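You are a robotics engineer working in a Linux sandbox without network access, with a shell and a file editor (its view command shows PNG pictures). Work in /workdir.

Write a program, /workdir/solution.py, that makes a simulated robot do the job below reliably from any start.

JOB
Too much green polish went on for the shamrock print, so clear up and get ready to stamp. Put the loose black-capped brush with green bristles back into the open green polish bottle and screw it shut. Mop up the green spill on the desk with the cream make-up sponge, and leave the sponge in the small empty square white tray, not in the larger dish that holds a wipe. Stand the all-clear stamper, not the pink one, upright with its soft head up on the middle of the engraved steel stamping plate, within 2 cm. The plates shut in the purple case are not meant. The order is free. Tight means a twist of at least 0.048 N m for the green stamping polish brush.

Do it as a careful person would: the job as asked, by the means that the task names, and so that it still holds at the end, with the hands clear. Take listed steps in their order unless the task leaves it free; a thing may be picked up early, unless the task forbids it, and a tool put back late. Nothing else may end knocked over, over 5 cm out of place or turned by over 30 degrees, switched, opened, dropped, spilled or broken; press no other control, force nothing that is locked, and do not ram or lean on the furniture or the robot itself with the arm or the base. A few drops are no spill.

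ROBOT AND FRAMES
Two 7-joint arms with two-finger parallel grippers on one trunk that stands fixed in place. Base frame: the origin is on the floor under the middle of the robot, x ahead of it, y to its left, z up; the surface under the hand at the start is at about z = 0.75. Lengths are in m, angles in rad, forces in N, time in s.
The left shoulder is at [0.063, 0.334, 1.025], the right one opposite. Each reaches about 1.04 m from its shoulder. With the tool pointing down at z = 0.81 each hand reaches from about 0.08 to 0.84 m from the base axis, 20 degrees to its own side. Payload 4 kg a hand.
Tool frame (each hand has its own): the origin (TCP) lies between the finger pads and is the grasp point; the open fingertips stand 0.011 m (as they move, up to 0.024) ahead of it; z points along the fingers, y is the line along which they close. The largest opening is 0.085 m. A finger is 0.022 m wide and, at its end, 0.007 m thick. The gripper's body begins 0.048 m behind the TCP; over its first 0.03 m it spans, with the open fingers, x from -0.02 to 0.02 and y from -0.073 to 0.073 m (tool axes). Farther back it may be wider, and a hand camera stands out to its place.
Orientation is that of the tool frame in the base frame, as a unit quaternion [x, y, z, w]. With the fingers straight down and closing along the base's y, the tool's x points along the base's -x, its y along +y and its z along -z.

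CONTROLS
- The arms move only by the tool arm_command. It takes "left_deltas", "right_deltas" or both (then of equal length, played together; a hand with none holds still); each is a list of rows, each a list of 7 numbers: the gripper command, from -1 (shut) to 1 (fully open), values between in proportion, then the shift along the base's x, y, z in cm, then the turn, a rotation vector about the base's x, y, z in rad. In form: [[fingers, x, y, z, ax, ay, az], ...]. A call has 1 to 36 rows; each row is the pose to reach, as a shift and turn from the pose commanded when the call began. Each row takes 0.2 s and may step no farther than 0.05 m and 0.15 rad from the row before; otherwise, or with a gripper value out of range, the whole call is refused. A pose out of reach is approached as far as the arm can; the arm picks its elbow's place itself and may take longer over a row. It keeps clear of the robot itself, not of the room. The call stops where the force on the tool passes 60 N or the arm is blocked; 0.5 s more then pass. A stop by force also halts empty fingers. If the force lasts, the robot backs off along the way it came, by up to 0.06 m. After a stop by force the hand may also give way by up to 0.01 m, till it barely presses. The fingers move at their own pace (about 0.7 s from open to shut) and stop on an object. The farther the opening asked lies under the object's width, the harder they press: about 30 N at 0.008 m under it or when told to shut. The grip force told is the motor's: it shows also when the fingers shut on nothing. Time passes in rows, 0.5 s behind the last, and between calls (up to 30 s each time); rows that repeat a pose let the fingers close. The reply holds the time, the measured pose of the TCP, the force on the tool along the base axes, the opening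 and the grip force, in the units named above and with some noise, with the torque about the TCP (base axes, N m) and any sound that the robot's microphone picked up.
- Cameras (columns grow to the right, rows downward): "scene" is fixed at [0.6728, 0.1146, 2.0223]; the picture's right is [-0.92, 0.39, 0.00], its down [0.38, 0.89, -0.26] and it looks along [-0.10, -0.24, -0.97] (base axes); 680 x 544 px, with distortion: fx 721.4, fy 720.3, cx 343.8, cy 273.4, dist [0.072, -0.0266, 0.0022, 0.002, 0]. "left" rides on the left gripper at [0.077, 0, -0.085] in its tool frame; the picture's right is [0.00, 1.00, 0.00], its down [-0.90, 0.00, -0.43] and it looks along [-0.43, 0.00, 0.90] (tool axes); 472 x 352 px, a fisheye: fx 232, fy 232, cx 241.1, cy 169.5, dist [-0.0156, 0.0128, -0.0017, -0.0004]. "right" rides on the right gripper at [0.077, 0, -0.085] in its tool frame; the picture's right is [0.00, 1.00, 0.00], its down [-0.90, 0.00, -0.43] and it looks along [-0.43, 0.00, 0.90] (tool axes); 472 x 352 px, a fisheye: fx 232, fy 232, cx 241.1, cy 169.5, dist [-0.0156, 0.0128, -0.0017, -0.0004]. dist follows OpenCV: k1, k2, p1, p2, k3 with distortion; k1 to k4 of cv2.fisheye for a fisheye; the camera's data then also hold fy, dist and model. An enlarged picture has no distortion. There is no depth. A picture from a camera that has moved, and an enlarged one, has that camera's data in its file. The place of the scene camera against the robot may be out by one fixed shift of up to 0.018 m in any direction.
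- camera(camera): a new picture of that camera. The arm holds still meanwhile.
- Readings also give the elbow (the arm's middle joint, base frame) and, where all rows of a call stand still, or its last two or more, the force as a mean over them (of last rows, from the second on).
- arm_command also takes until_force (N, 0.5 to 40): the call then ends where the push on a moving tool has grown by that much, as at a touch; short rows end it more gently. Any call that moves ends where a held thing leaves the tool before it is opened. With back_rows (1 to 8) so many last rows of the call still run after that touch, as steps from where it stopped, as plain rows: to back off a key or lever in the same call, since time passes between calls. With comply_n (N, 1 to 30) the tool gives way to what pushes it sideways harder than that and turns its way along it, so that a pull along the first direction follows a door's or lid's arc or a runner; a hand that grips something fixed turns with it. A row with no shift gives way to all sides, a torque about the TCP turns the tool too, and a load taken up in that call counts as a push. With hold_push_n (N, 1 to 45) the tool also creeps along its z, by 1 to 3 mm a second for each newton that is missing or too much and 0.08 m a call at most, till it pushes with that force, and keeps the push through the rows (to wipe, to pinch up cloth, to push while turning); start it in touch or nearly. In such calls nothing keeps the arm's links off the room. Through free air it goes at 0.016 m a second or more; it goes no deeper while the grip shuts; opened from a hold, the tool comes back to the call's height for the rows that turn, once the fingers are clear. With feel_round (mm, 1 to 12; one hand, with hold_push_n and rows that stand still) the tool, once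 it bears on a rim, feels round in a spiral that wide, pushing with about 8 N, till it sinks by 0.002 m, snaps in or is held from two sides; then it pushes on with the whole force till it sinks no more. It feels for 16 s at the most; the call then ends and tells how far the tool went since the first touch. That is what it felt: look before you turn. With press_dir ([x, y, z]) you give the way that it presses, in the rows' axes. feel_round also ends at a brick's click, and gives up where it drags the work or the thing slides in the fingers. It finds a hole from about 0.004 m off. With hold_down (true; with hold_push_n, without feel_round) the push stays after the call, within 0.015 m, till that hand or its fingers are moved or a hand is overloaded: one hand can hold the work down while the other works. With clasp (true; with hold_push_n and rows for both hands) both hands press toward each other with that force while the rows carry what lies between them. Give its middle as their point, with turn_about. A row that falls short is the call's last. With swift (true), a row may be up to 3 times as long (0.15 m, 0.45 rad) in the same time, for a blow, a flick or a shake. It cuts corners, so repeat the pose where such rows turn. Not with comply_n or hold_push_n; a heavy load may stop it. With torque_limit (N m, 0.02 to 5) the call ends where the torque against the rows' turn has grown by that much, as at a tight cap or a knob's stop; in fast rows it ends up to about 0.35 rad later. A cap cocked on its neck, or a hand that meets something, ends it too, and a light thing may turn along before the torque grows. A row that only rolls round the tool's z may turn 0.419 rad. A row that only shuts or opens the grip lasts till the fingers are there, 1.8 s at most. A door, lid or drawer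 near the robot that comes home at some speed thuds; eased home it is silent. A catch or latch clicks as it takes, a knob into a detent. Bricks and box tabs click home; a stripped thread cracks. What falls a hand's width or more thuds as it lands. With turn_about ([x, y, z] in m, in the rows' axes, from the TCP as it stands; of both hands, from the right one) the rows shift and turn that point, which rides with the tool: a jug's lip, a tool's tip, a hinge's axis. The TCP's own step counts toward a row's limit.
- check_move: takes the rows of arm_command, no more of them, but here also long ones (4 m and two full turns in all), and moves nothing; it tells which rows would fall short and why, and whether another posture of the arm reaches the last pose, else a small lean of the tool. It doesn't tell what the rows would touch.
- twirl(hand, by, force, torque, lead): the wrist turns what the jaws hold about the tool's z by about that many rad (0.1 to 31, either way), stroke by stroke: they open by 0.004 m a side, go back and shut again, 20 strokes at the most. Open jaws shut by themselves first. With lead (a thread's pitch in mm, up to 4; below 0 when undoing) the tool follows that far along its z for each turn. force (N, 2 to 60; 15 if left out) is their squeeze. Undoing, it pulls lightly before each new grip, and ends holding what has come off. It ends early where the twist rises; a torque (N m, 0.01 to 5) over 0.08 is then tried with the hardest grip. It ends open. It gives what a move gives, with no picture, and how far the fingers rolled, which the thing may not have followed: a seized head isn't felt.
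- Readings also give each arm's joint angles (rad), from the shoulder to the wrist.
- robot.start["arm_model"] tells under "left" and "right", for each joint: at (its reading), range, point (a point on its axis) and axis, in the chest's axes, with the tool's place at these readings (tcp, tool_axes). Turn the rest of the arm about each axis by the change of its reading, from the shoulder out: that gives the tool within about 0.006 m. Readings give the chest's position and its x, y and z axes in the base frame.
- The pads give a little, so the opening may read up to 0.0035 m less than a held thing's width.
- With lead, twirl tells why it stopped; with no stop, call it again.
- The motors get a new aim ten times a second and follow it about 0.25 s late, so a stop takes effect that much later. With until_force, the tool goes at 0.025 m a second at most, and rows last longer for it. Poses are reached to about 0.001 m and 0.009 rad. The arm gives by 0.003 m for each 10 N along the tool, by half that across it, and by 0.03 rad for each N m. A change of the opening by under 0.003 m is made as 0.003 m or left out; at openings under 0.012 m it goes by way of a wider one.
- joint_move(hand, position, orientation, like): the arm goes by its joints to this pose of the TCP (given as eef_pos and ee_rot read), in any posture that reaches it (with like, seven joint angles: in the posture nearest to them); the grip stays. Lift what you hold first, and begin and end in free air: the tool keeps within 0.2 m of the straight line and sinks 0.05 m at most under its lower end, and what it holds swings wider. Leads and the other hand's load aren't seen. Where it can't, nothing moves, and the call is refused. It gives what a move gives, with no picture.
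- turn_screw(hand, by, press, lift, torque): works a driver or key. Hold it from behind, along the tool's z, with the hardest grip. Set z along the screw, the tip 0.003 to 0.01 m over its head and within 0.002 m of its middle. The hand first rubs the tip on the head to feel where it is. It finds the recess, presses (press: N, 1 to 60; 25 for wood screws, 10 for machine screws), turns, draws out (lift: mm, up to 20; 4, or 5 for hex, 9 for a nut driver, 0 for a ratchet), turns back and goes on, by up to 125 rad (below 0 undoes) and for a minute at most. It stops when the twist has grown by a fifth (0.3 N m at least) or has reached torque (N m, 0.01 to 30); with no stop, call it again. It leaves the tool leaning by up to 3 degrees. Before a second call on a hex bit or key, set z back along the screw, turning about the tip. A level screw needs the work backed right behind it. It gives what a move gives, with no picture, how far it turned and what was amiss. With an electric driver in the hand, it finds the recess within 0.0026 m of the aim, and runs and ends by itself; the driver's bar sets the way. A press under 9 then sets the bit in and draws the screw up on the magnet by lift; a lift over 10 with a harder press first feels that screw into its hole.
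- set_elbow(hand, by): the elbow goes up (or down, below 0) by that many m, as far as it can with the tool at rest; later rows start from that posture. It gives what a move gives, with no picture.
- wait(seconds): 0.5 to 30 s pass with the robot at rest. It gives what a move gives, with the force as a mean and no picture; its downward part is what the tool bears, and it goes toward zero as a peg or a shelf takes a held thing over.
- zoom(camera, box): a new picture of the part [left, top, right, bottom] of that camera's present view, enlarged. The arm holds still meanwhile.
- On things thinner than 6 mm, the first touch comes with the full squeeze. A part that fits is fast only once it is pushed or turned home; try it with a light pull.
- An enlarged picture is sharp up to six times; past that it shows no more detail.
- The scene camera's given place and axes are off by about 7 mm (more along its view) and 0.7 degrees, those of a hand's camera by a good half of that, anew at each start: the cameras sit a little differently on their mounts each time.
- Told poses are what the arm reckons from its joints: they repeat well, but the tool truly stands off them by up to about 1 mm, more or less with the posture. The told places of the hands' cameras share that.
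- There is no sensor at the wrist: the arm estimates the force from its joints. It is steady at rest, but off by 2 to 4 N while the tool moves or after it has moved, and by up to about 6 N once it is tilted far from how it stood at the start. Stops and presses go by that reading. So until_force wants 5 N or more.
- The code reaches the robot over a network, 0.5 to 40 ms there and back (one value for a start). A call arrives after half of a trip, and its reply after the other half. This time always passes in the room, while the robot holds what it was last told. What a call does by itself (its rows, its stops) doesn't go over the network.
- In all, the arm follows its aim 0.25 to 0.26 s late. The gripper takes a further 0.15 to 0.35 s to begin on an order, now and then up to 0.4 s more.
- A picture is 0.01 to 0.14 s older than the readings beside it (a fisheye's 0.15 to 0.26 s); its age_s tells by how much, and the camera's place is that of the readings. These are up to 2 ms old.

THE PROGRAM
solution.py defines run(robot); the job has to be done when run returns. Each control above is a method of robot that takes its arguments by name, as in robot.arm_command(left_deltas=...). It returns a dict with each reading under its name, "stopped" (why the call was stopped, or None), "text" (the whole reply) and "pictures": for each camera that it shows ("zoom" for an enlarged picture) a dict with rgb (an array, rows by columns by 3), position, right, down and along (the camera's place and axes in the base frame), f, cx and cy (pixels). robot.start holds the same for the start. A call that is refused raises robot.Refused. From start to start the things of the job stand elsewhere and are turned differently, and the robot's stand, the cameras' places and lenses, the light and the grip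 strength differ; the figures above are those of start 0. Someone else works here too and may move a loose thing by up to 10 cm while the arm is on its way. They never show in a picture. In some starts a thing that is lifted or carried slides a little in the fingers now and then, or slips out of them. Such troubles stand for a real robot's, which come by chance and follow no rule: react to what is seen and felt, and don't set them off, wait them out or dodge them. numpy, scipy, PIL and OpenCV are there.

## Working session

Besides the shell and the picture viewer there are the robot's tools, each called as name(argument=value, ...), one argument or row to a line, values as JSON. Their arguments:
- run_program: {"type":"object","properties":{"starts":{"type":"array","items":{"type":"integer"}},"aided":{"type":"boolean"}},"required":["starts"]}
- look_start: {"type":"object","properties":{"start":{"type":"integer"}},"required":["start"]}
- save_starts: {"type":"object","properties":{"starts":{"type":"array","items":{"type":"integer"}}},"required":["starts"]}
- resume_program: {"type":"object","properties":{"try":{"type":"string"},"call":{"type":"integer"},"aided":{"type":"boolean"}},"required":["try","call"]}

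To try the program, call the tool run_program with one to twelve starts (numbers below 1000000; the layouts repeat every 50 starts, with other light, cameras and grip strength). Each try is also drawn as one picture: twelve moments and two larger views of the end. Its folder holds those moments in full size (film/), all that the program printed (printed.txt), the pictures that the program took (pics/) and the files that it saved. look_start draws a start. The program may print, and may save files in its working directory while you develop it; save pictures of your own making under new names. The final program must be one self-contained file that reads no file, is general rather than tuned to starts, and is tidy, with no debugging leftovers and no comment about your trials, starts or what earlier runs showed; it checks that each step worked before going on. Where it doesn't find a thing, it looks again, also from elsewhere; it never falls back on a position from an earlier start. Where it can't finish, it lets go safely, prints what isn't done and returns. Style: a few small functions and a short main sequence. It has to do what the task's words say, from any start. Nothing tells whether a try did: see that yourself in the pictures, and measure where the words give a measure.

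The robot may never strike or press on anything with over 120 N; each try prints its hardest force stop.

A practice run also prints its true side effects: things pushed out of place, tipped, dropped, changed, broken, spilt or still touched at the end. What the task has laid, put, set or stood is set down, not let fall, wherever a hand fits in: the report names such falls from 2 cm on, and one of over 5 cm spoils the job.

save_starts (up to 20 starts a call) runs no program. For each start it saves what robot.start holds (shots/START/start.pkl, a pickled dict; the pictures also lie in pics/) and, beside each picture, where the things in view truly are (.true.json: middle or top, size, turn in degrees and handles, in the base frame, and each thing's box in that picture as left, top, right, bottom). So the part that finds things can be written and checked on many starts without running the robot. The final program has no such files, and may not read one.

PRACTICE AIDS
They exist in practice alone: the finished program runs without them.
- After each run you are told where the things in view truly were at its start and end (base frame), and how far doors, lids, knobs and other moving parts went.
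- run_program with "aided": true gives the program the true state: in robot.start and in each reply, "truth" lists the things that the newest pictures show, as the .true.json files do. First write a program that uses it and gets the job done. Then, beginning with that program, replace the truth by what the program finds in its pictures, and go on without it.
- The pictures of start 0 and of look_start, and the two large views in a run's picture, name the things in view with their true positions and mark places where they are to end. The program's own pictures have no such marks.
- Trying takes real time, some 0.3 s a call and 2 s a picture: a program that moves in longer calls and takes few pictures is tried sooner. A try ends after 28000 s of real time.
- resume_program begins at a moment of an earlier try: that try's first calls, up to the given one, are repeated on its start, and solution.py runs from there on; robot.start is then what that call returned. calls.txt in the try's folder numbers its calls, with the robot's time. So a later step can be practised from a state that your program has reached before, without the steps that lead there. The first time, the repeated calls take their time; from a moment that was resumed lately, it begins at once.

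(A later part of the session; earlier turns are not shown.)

View /workdir/runs/019_start3/film.png

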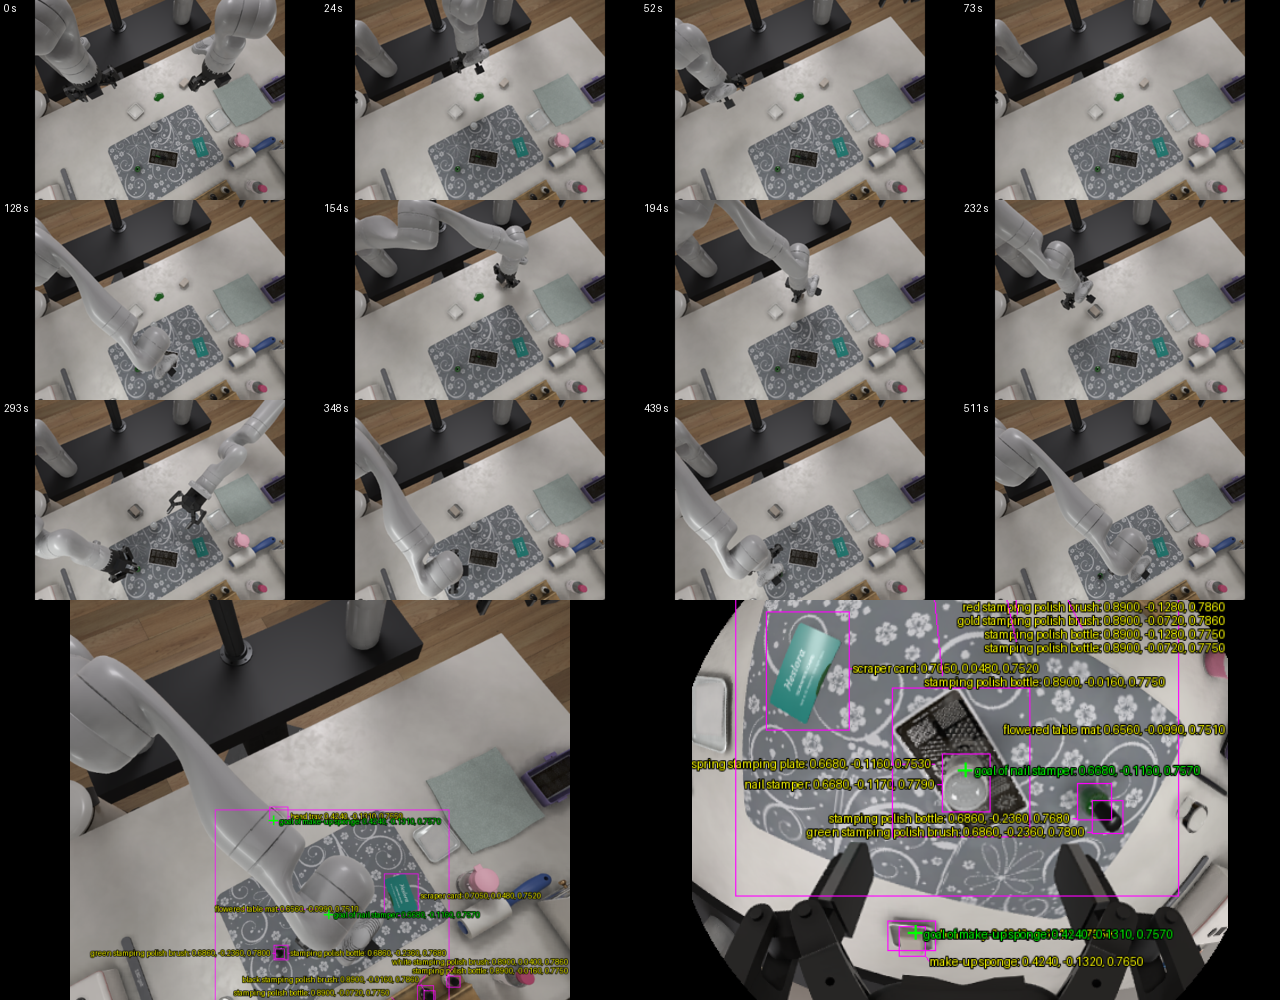

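```bash
cd /workdir; ls; cat build.sh; wc -l src/* dev/debug.py; cat src/a_geom.py src/b_view.py
```

```text
__pycache__
build.sh
dev
montage.py
pics
runs
shots
solution.py
src
start0
view
#!/bin/sh
cd /workdir
cat src/?_*.py > solution.py
[ "$1" = dev ] && cat dev/debug.py >> solution.py
python -m py_compile solution.py && wc -l solution.py
   93 src/a_geom.py
   94 src/b_view.py
  211 src/c_find.py
  123 src/d_hand.py
  173 src/e_desk.py
  305 src/f_jobs.py
   77 dev/debug.py
 1076 total
"""Mop up the green spill, close the green polish and stand the clear stamper on the plate.

The right hand does the work; the left one lends its camera.
"""
from itertools import combinations, product

import cv2
import numpy as np
from scipy.optimize import least_squares, minimize
from scipy.spatial.transform import Rotation

UP = np.array([0.0, 0.0, 1.0])
rad = np.radians

# Heights and sizes, in m.
DESK, MAT, PLATE = 0.750, 0.752, 0.754
WORK_AREA = (np.array([0.6, -0.1]), 0.38)                   # middle and half width
BRUSH_LENGTH, CAP_LENGTH, CAP_RADIUS = 0.048, 0.028, 0.0076
MOUTH, CAP_LOOSE, CAP_SHUT = 0.034, 0.056, 0.052            # above the bottle's foot
SPONGE_SIZE = np.array([0.042, 0.029, 0.022])
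PLATE_SIZE = np.array([0.122, 0.062])                       # along the middle of its rim
BULK = {"bottle": (0.014, 0.810), "stamper": (0.017, 0.803), "brush": (0.026, 0.770),
        "sponge": (0.026, 0.776), "tray": (0.042, 0.762)}   # radius and top


class Trouble(Exception):
    """A step did not work as it should."""


# ---------------------------------------------------------------- geometry

def level(angle):
    return np.array([np.cos(angle), np.sin(angle), 0.0])


def bearing(vector):
    return np.arctan2(vector[1], vector[0])


def wrap(angle):
    return (angle + np.pi) % (2 * np.pi) - np.pi


def turn(rotvec):
    return Rotation.from_rotvec(rotvec).as_matrix()


def at_height(point, z):
    return np.array([point[0], point[1], z])


def apart(a, b):
    """Level distance between points."""
    return np.linalg.norm(np.asarray(a)[..., :2] - np.asarray(b)[..., :2], axis=-1)


def grid(middle, half, step, z):
    """Points of a level square; rows run along x and columns along y."""
    line = step * np.arange(-round(half / step), round(half / step) + 1)
    x, y = np.meshgrid(middle[0] + line, middle[1] + line, indexing="ij")
    return np.stack([x, y, np.full_like(x, z)], axis=-1)


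def outside(points, pose, size, corner=0.0):
    """How far points lie outside a rounded rectangle at pose (x, y, angle); below 0 inside."""
    over = np.abs((points - at_height(pose, 0)) @ turn(pose[2] * UP))[..., :2] - np.asarray(size) / 2 + corner
    return np.linalg.norm(np.maximum(over, 0), axis=-1) + np.minimum(over.max(axis=-1), 0) - corner


def swing_to(start, end):
    """Rotation vector of the shortest turn from one unit vector to another."""
    axis = np.cross(start, end)
    return axis * np.arctan2(np.linalg.norm(axis), start @ end) / max(np.linalg.norm(axis), 1e-9)


def tool(heading, lean=0.0):
    """Tool axes with the camera's side toward `heading` and the fingers leaning that way from straight down."""
    z = np.sin(lean) * level(heading) - np.cos(lean) * UP
    x = np.cos(lean) * level(heading) + np.sin(lean) * UP
    return np.stack([x, np.cross(z, x), z], axis=1)


def heading_and_swing(rot):
    swing = swing_to(-UP, rot[:, 2])
    return bearing(turn(-swing) @ rot[:, 0]), swing


def first(options, trouble):
    for option in options:
        return option
    raise Trouble(trouble)


# ---------------------------------------------------------------- pictures

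class View:
    """A hand camera's picture. `mount` is that camera's shared correction (shift and turn)."""

    def __init__(self, picture, mount):
        self.picture, self.mount = picture, mount
        self.rgb = picture["rgb"].astype(np.float32)
        self.fisheye = picture.get("model") == "fisheye"
        self.middle = np.array([picture["cx"], picture["cy"]])

    def pose(self):
        axes = np.stack([self.picture[name] for name in ("right", "down", "along")], axis=1)
        return self.picture["position"] + axes @ self.mount[:3], axes @ turn(self.mount[3:])

    def project(self, points):
        place, axes = self.pose()
        local = (np.asarray(points) - place) @ axes
        off = np.maximum(np.hypot(local[..., 0], local[..., 1]), 1e-9)
        angle = np.arctan2(off, local[..., 2])
        if self.fisheye:
            radius = angle * np.polyval([*self.picture["dist"][::-1], 1.0], angle ** 2)
        else:
            radius = np.tan(np.minimum(angle, 1.5))
        return self.middle + local[..., :2] * (self.picture["f"] * radius / off)[..., None]

    def ground(self, pixels, z):
        """Where the rays through these pixels meet the height z."""
        flat = (pixels - self.middle) / self.picture["f"]
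        if self.fisheye:
            flat = cv2.fisheye.undistortPoints(flat[None], np.eye(3), np.array(self.picture["dist"]))[0]
        place, axes = self.pose()
        rays = np.c_[flat, np.ones(len(flat))] @ axes.T
        return place + rays * (z - place[2]) / rays[:, 2:]

    def sample(self, image, points):
        """The image's values at a grid of points; NaN off the picture, at the lens's edge and near the fingers."""
        pixels = self.project(points).astype(np.float32)
        values = cv2.remap(image, pixels, None, cv2.INTER_LINEAR, borderValue=np.nan)
        if self.fisheye:
            off = pixels - self.middle
            values[(np.hypot(off[..., 0], off[..., 1]) > 225) | (off[..., 1] > 22)] = np.nan
        return values


def blur(image, sigma):
    return cv2.GaussianBlur(image, (0, 0), sigma)


def brightness(view):
    return np.log(view.rgb.mean(axis=2) + 10)


def merged(views, colour, points):
    """The views' median of a colour at these points."""
    layers = np.ma.masked_invalid([view.sample(colour(view), points) for view in views])
    return np.ma.median(layers, axis=0).filled(0).astype(np.float32)


def pattern_matches(views):
    """Pairs of pixels, in two views each, that show the same bit of the mat's pattern."""
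    step = 0.001
    points = grid(*WORK_AREA, step, MAT)
    tops = [view.sample(brightness(view), points) for view in views]
    tops = [blur(top, 1.2) - blur(top, 4) for top in tops]
    matches = []
    for (a, top_a), (b, top_b) in combinations(zip(views, tops), 2):
        both = cv2.erode(np.isfinite(top_a + top_b).astype(np.uint8), np.ones((9, 9)))
        one, other = (np.clip(128 + 400 * np.nan_to_num(top), 0, 255).astype(np.uint8) for top in (top_a, top_b))
        here = cv2.goodFeaturesToTrack(one, 80, 0.15, 12, mask=both, blockSize=7)
        if here is None:
            continue
        there = cv2.calcOpticalFlowPyrLK(one, other, here, None, maxLevel=2)[0]
        back = cv2.calcOpticalFlowPyrLK(other, one, there, None, maxLevel=2)[0]
        good = np.linalg.norm(back - here, axis=2)[:, 0] < 0.3
        if good.sum() >= 8:
            here, there = (points[0, 0] + step * np.pad(p[good, 0, ::-1], ((0, 0), (0, 1))) for p in (here, there))
            matches.append((a, a.project(here), b, b.project(there)))
    return matches


def calibrate(views, mounts):
    """Correct the cameras' mounts in place, so that all views agree on the mat's pattern."""
    def misfit(values, matches):
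        mounts[:] = values.reshape(mounts.shape)
        gaps = [(a.ground(here, MAT) - b.ground(there, MAT))[:, :2].ravel() for a, here, b, there in matches]
        return np.concatenate([*gaps, 0.02 * values])

    for scale in (0.001, 0.0004):
        best = least_squares(misfit, mounts.flatten(), args=(pattern_matches(views),),
                             loss="cauchy", f_scale=scale, x_scale=0.005, ftol=1e-4)
        mounts[:] = best.x.reshape(mounts.shape)
```

```bash
cd /workdir; cat src/c_find.py src/d_hand.py
```

```text
# ---------------------------------------------------------------- colours, from 0 to 1

def ramp(value, low, high):
    return np.clip((value - low) / (high - low), 0, 1)


def green(view):
    r, g, b = blur(view.rgb, 0.7).transpose(2, 0, 1)
    teal = 0.4 * np.maximum(b - r, 0)
    return ramp((g - np.maximum(r, b) - teal) / (g + 25), 0.06, 0.2)


def lightness(view):
    """Brightness as a share of the picture's white."""
    grey = blur(view.rgb.max(axis=2), 1.0)
    return grey / np.percentile(grey, 90)


def black(view):
    return 1 - ramp(lightness(view), 0.18, 0.36)


def tint(view):
    """How much redder, and how much bluer, than the picture's white each pixel is."""
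    r, g, b = np.log(blur(view.rgb, 1.0 if view.fisheye else 2.0) + 10).transpose(2, 0, 1)
    white = g > np.percentile(g, 60)
    return [each - np.median(each[white]) for each in (r - g, b - g)]


def cream(view):
    red = tint(view)[0]
    return ramp(red, 0.012, 0.03) * (1 - ramp(red, 0.09, 0.12)) * (lightness(view) > 0.35)


def coloured(view):
    return ramp(np.hypot(*tint(view)), 0.1, 0.2)


def green_film(view):
    """Even thin polish on the desk."""
    return ramp(-np.maximum(*tint(view)), 0.015, 0.045)


# ---------------------------------------------------------------- shapes: (colour, corners), front part first

def rings(start, axis, profile):
    """Points of a round thing; `profile` lists (distance along its axis, radius)."""
    circle = np.array([level(a) for a in rad(np.arange(0, 360, 15))]) @ turn(swing_to(-UP, axis)).T
    return np.concatenate([start + along * axis + radius * circle for along, radius in profile])


def cap_points(top, axis):
    return rings(top, axis, [(0.0, 0.006), (0.002, 0.0073), (CAP_LENGTH, CAP_RADIUS)])


def stem_points(top, axis):
    return rings(top, axis, [(CAP_LENGTH, 0.002), (BRUSH_LENGTH, 0.002)])


def lying_brush(pose):
    """pose: x and y of its middle, and the way that the bristles point."""
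    axis = level(pose[2])
    top = at_height(pose, MAT + 0.001 + CAP_RADIUS) - axis * BRUSH_LENGTH / 2
    return [(black, cap_points(top, axis)), (green, stem_points(top, axis))]


def hanging_brush(pose):
    """pose: x, y and z of the bristles' tip, and the tilt about x and y."""
    axis = turn([pose[3], pose[4], 0]) @ -UP
    top = pose[:3] - BRUSH_LENGTH * axis
    return [(None, cap_points(top, axis)), (green, stem_points(top, axis))]


def open_bottle(pose):
    """pose: x, y and z of its foot."""
    profile = [(-0.004, 0.0112), (-0.024, 0.0112), (-0.027, 0.009), (-0.029, 0.004)]
    return [(green, rings(pose, -UP, profile))]


def capped_bottle(pose):
    """pose: x and y, and the height of the cap's top above the mat."""
    return [(black, cap_points(at_height(pose, MAT + pose[2]), -UP)), *open_bottle(at_height(pose, MAT))]


def lying_sponge(pose):
    """pose: x, y and the way of its long side."""
    corners = np.array(list(product((-0.5, 0.5), (-0.5, 0.5), (0, 1)))) * SPONGE_SIZE
    return [(cream, at_height(pose, DESK) + corners @ turn(pose[2] * UP).T)]


def fit(views, shape, guesses, steps):
    """The pose near the guesses where the shape's parts cover their colours best, and the worst part's cover."""
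    maps = [{colour: blur(colour(view), 1.5) for colour, _ in shape(guesses[0]) if colour} for view in views]

    def cover(pose):
        found = []
        for view, colours in zip(views, maps):
            free = np.ones(view.rgb.shape[:2], np.float32)
            for colour, points in shape(pose):
                hull = cv2.convexHull(np.clip(view.project(points) * 16, -1e5, 1e5).astype(np.int32))
                part = cv2.fillConvexPoly(np.zeros(free.shape, np.uint8), hull, 255, cv2.LINE_AA, 4) * free / 255
                free -= part
                if colour:
                    found.append(((part * colours[colour]).sum(), part.sum() + 1))
        return np.array(found)

    def cost(pose):
        return -(cover(pose) @ [1, -0.5]).sum()

    pose = min(guesses, key=cost)
    for size in (1.0, 0.3):
        simplex = pose + size * np.vstack([np.zeros(len(pose)), np.diag(steps)])
        pose = minimize(cost, pose, method="Nelder-Mead",
                        options={"initial_simplex": simplex, "xatol": 2e-4, "fatol": 1, "maxfev": 400}).x
    covered, whole = cover(pose).T
    return pose, (covered / whole).min()


# ---------------------------------------------------------------- finding things

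def blobs(views, colour, near, half, z, area):
    """Poses (x, y, way of the long side) of a colour's patches at height z, those nearest to `area` first."""
    step = 0.001
    points = grid(near, half, step, z)
    mask = cv2.morphologyEx((merged(views, colour, points) > 0.55).astype(np.uint8), cv2.MORPH_CLOSE, np.ones((3, 3)))
    found = []
    for outline in cv2.findContours(mask, cv2.RETR_EXTERNAL, cv2.CHAIN_APPROX_NONE)[0]:
        m = cv2.moments(cv2.convexHull(outline))
        misfit = abs(np.log((m["m00"] + 1) * step ** 2 / area))
        if misfit < 1.3:
            middle = points[0, 0, :2] + step * np.array([m["m01"], m["m10"]]) / m["m00"]
            found.append((misfit, np.r_[middle, np.arctan2(2 * m["mu11"], m["mu02"] - m["mu20"]) / 2]))
    return [pose for _, pose in sorted(found, key=lambda each: each[0])]


def rims(views, near, half, z, size, corner, angles, least):
    """Poses of pale rims at height z round a rounded rectangle that score `least` or more, the best first."""
    step = 0.0012 if views[0].fisheye else 0.0005
    points = grid(near, half, step, z)
    edges = []
    for view in views:
        dx, dy = np.gradient(view.sample(blur(brightness(view), 0.5 if view.fisheye else 1.0), points), step * 1000)
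        dx, dy = np.array([dx, dy]) / np.sqrt(dx ** 2 + dy ** 2 + 0.015 ** 2)
        edges.append([dx, dy, dx ** 2 - dy ** 2, 2 * dx * dy])
    edges = np.nansum(edges, axis=0) / np.maximum(np.isfinite(edges).sum(axis=0), min(3, len(views)))
    local = grid([0, 0], np.hypot(*size) / 2 + 0.005, step, 0)
    scores = []
    for angle in angles:
        off = outside(local, [0, 0, angle], size, corner)
        nx, ny = np.gradient(off, step)
        ridge, band = -off * np.exp(-(off / 0.0016) ** 2), np.exp(-(off / 0.003) ** 2)
        ridge, band = 0.2 * ridge / np.abs(ridge).sum(), 0.8 * band / band.sum()
        ideal = [ridge * nx, ridge * ny, band * (nx ** 2 - ny ** 2), band * 2 * nx * ny]
        scores.append(sum(cv2.filter2D(seen.astype(np.float32), -1, kernel, borderType=cv2.BORDER_CONSTANT)
                          for seen, kernel in zip(edges, ideal)))
    best, way = np.max(scores, axis=0), np.argmax(scores, axis=0)
    peaks = np.argwhere((best == cv2.dilate(best, np.ones((round(0.04 / step),) * 2))) & (best >= least))
    return [np.r_[points[i, j, :2], angles[way[i, j]]] for i, j in sorted(peaks, key=lambda p: -best[tuple(p)])]


def fitted(views, shape, guess_lists, steps):
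    """The shape's poses, from each list of guesses, that close views bear out. Far views leave the first guess."""
    if views[0].fisheye:
        return [guesses[0] for guesses in guess_lists]
    fits = [fit(views, shape, guesses, steps) for guesses in guess_lists[:3]]
    return [pose for pose, cover in fits if cover > 0.55]


def find_sponge(views, near, half):
    guesses = [[pose + [0, 0, a] for a in rad([0, 45, 90, 135])]
               for pose in blobs(views, cream, near, half, DESK + 0.016, 1.2e-3)]
    return fitted(views, lying_sponge, guesses, [0.003, 0.003, 0.15])


def find_brush(views, near, half):
    guesses = [[np.r_[stem[:2] - 0.015 * level(way)[:2], way] for way in stem[2] + rad(np.arange(0, 360, 10))]
               for stem in blobs(views, green, near, half, MAT + 0.009, 6e-5)]
    return fitted(views, lying_brush, guesses, [0.002, 0.002, 0.05])


def find_bottle(views, near, half):
    """Poses (x, y, height of the cap's top, or 0 without a cap)."""
    patches = blobs(views, green, near, half, MAT + 0.018, 3.5e-4)
    feet = [grid(patch, 0.008, 0.004, MAT).reshape(-1, 3) for patch in patches]
    if views[0].fisheye:
        return [at_height(patch, 0) for patch in patches]
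    capped = fitted(views, capped_bottle, [[at_height(f, CAP_LOOSE) for f in each] for each in feet], [0.002] * 3)
    return capped or [at_height(foot, 0) for foot in fitted(views, open_bottle, feet, [0.002] * 3)]


def find_stamper(views, near, half):
    """The clear stamper shows its collar as a ring and has no colour below that."""
    found = rims(views, near, half, MAT + 0.04, (0.0295, 0.0295), 0.01475, [0.0], 0.25 if views[0].fisheye else 0.38)
    return [pose for pose in found if merged(views, coloured, grid(pose, 0.012, 0.001, MAT + 0.01)).mean() < 0.15]


def find_tray(views, near, half):
    """A rim of the tray's size with no dish round it."""
    least, angles = 0.25 if views[0].fisheye else 0.42, rad(np.arange(0, 90, 4))
    return rims(views, near, half, DESK + 0.011, (0.058, 0.058), 0.006, angles, least)


def find_plate(views, near, half):
    least, angles = 0.3 if views[0].fisheye else 0.4, rad(np.arange(0, 180, 3))
    return rims(views, near, half, PLATE, PLATE_SIZE, 0.004, angles, least)


FINDERS = {"sponge": find_sponge, "brush": find_brush, "bottle": find_bottle,
           "stamper": find_stamper, "tray": find_tray, "plate": find_plate}


# ---------------------------------------------------------------- hands

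class Hand:
    OPEN = 0.085
    WRIST, REACH = 0.3095, (0.245, 0.72)     # the wrist behind the TCP, and its span from the shoulder

    def __init__(self, robot, side, readings, mount):
        self.robot, self.side, self.readings, self.mount = robot, side, readings, mount
        self.outward = 1 if side == "left" else -1
        self.shoulder = np.array([0.063, 0.334 * self.outward, 1.025])
        self.gap = self.OPEN
        self.lens = robot.start["pictures"][side]
        self.lens_place = (self.lens["position"] - self.pos) @ self.rot
        self.lens_axes = {name: self.lens[name] @ self.rot for name in ("right", "down", "along")}

    def read(self, name):
        return self.readings[f"{self.side}_{name}"]

    @property
    def pos(self):
        return np.array(self.read("eef_pos"))

    @property
    def rot(self):
        return Rotation.from_quat(self.read("ee_rot")).as_matrix()

    def call(self, name, **arguments):
        """Use a control; gives why it was stopped, if it was."""
        try:
            reply = getattr(self.robot, name)(**arguments)
        except self.robot.Refused as refusal:
            raise Trouble(f"the robot refused: {refusal}")
        self.readings.update(reply)
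        return reply["stopped"]

    def play(self, steps, **options):
        """Play (shift, turn) rows from the present pose, with the present gap."""
        fingers = float(np.clip(2 * self.gap / self.OPEN - 1, -1, 1))
        rows = [[fingers, *map(float, 100 * np.asarray(shift)), *map(float, spin)] for shift, spin in steps]
        return self.call("arm_command", **{f"{self.side}_deltas": rows}, **options)

    def reaches(self, pos, rot):
        return self.REACH[0] < np.linalg.norm(pos - self.WRIST * rot[:, 2] - self.shoulder) < self.REACH[1]

    def between(self, start, end, step):
        """Poses from start to end, turning the way round that keeps the last joint within its range."""
        (heading0, swing0), (heading1, swing1) = heading_and_swing(start[1]), heading_and_swing(end[1])
        spin = wrap(heading1 + 0.5 * self.outward) - wrap(heading0 + 0.5 * self.outward)
        count = max(np.linalg.norm(end[0] - start[0]) / step, (abs(spin) + np.linalg.norm(swing1 - swing0)) / 0.13)
        return [(start[0] + t * (end[0] - start[0]), turn(swing0 + t * (swing1 - swing0)) @ tool(heading0 + t * spin))
                for t in np.linspace(0, 1, int(count) + 2)[1:]]

    def go(self, pos, rot, step, **options):
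        poses = self.between((self.pos, self.rot), (pos, rot), step) + [(pos, rot)]
        for at in range(0, len(poses), 22):
            stopped = self.play([(p - self.pos, Rotation.from_matrix(r @ self.rot.T).as_rotvec())
                                 for p, r in poses[at:at + 22]], **options)
            if stopped:
                return stopped

    def move(self, pos, rot=None, step=0.04):
        """Go to a pose through free air."""
        rot = self.rot if rot is None else rot
        for _ in range(3):
            stopped = self.go(pos, rot, step)
            if stopped:
                raise Trouble(stopped)
            if np.linalg.norm(self.pos - pos) < 0.003 and Rotation.from_matrix(self.rot @ rot.T).magnitude() < 0.03:
                return
        raise Trouble(f"the {self.side} hand can't reach {np.round(pos, 2)}")

    def rise(self, z, step=0.02):
        if self.pos[2] < z - 0.003:
            self.move(at_height(self.pos, z), step=step)

    def lower(self, pos, force=7):
        """Go gently down to pos; gives how far above it something stopped the hand."""
        rot = self.rot
        for _ in range(2):
            if not self.go(pos, rot, 0.005, until_force=force) or self.pos[2] < pos[2] + 0.001:
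                break
        return self.pos[2] - pos[2]

    def grip(self, gap):
        self.gap = gap
        self.play([(np.zeros(3), np.zeros(3))] * 2)
        return self.read("opening")

    def park(self):
        self.move(np.array([0.34, 0.44 * self.outward, 1.05]), tool(-0.3 * self.outward))

    def unfold(self):
        """Take up the posture that the other moves start from."""
        rot = Rotation.from_matrix(tool(-0.3 * self.outward)).as_quat().tolist()
        self.call("joint_move", hand=self.side, position=[0.42, 0.27 * self.outward, 1.02], orientation=rot,
                  like=[0, 0.4, -0.3, 1.5, 0.1, 1.3, 0])
        self.park()

    def picture(self):
        return View(self.robot.camera(camera=self.side)["pictures"][self.side], self.mount)

    def zoom(self, point, half):
        """An enlarged picture of what lies within `half` of a point."""
        place = self.pos + self.rot @ self.lens_place
        axes = {name: self.rot @ axis for name, axis in self.lens_axes.items()}
        middle = View({**self.lens, **axes, "position": place}, self.mount).project(point)
        size = min(self.lens["f"] * half / np.linalg.norm(point - place), 170)
        u, v = np.clip(middle, size, np.array(self.lens["rgb"].shape[1::-1]) - size)
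        box = [int(u - size), int(v - size), int(u + size), int(v + size)]
        return View(self.robot.zoom(camera=self.side, box=box)["pictures"]["zoom"], self.mount)


def hand_balls(pos, rot, gap):
    """Middles and radii of balls that cover the hand."""
    balls = [(0, 0, -0.08, 0.04), (0, 0, -0.14, 0.04), (0, 0, -0.22, 0.05), (-0.04, 0, -0.095, 0.028),
             (0.078, 0, -0.1, 0.03), (0.06, 0, -0.15, 0.045)]
    for side in (1, -1):
        balls += [(0, side * (gap / 2 + 0.003), 0.014, 0.013), (0, side * (gap / 2 + 0.006), -0.005, 0.014),
                  (0, side * (gap / 2 + 0.013), -0.025, 0.018), (0, side * 0.048, -0.06, 0.025)]
    balls = np.array(balls)
    return pos + balls[:, :3] @ rot.T, balls[:, 3]
```

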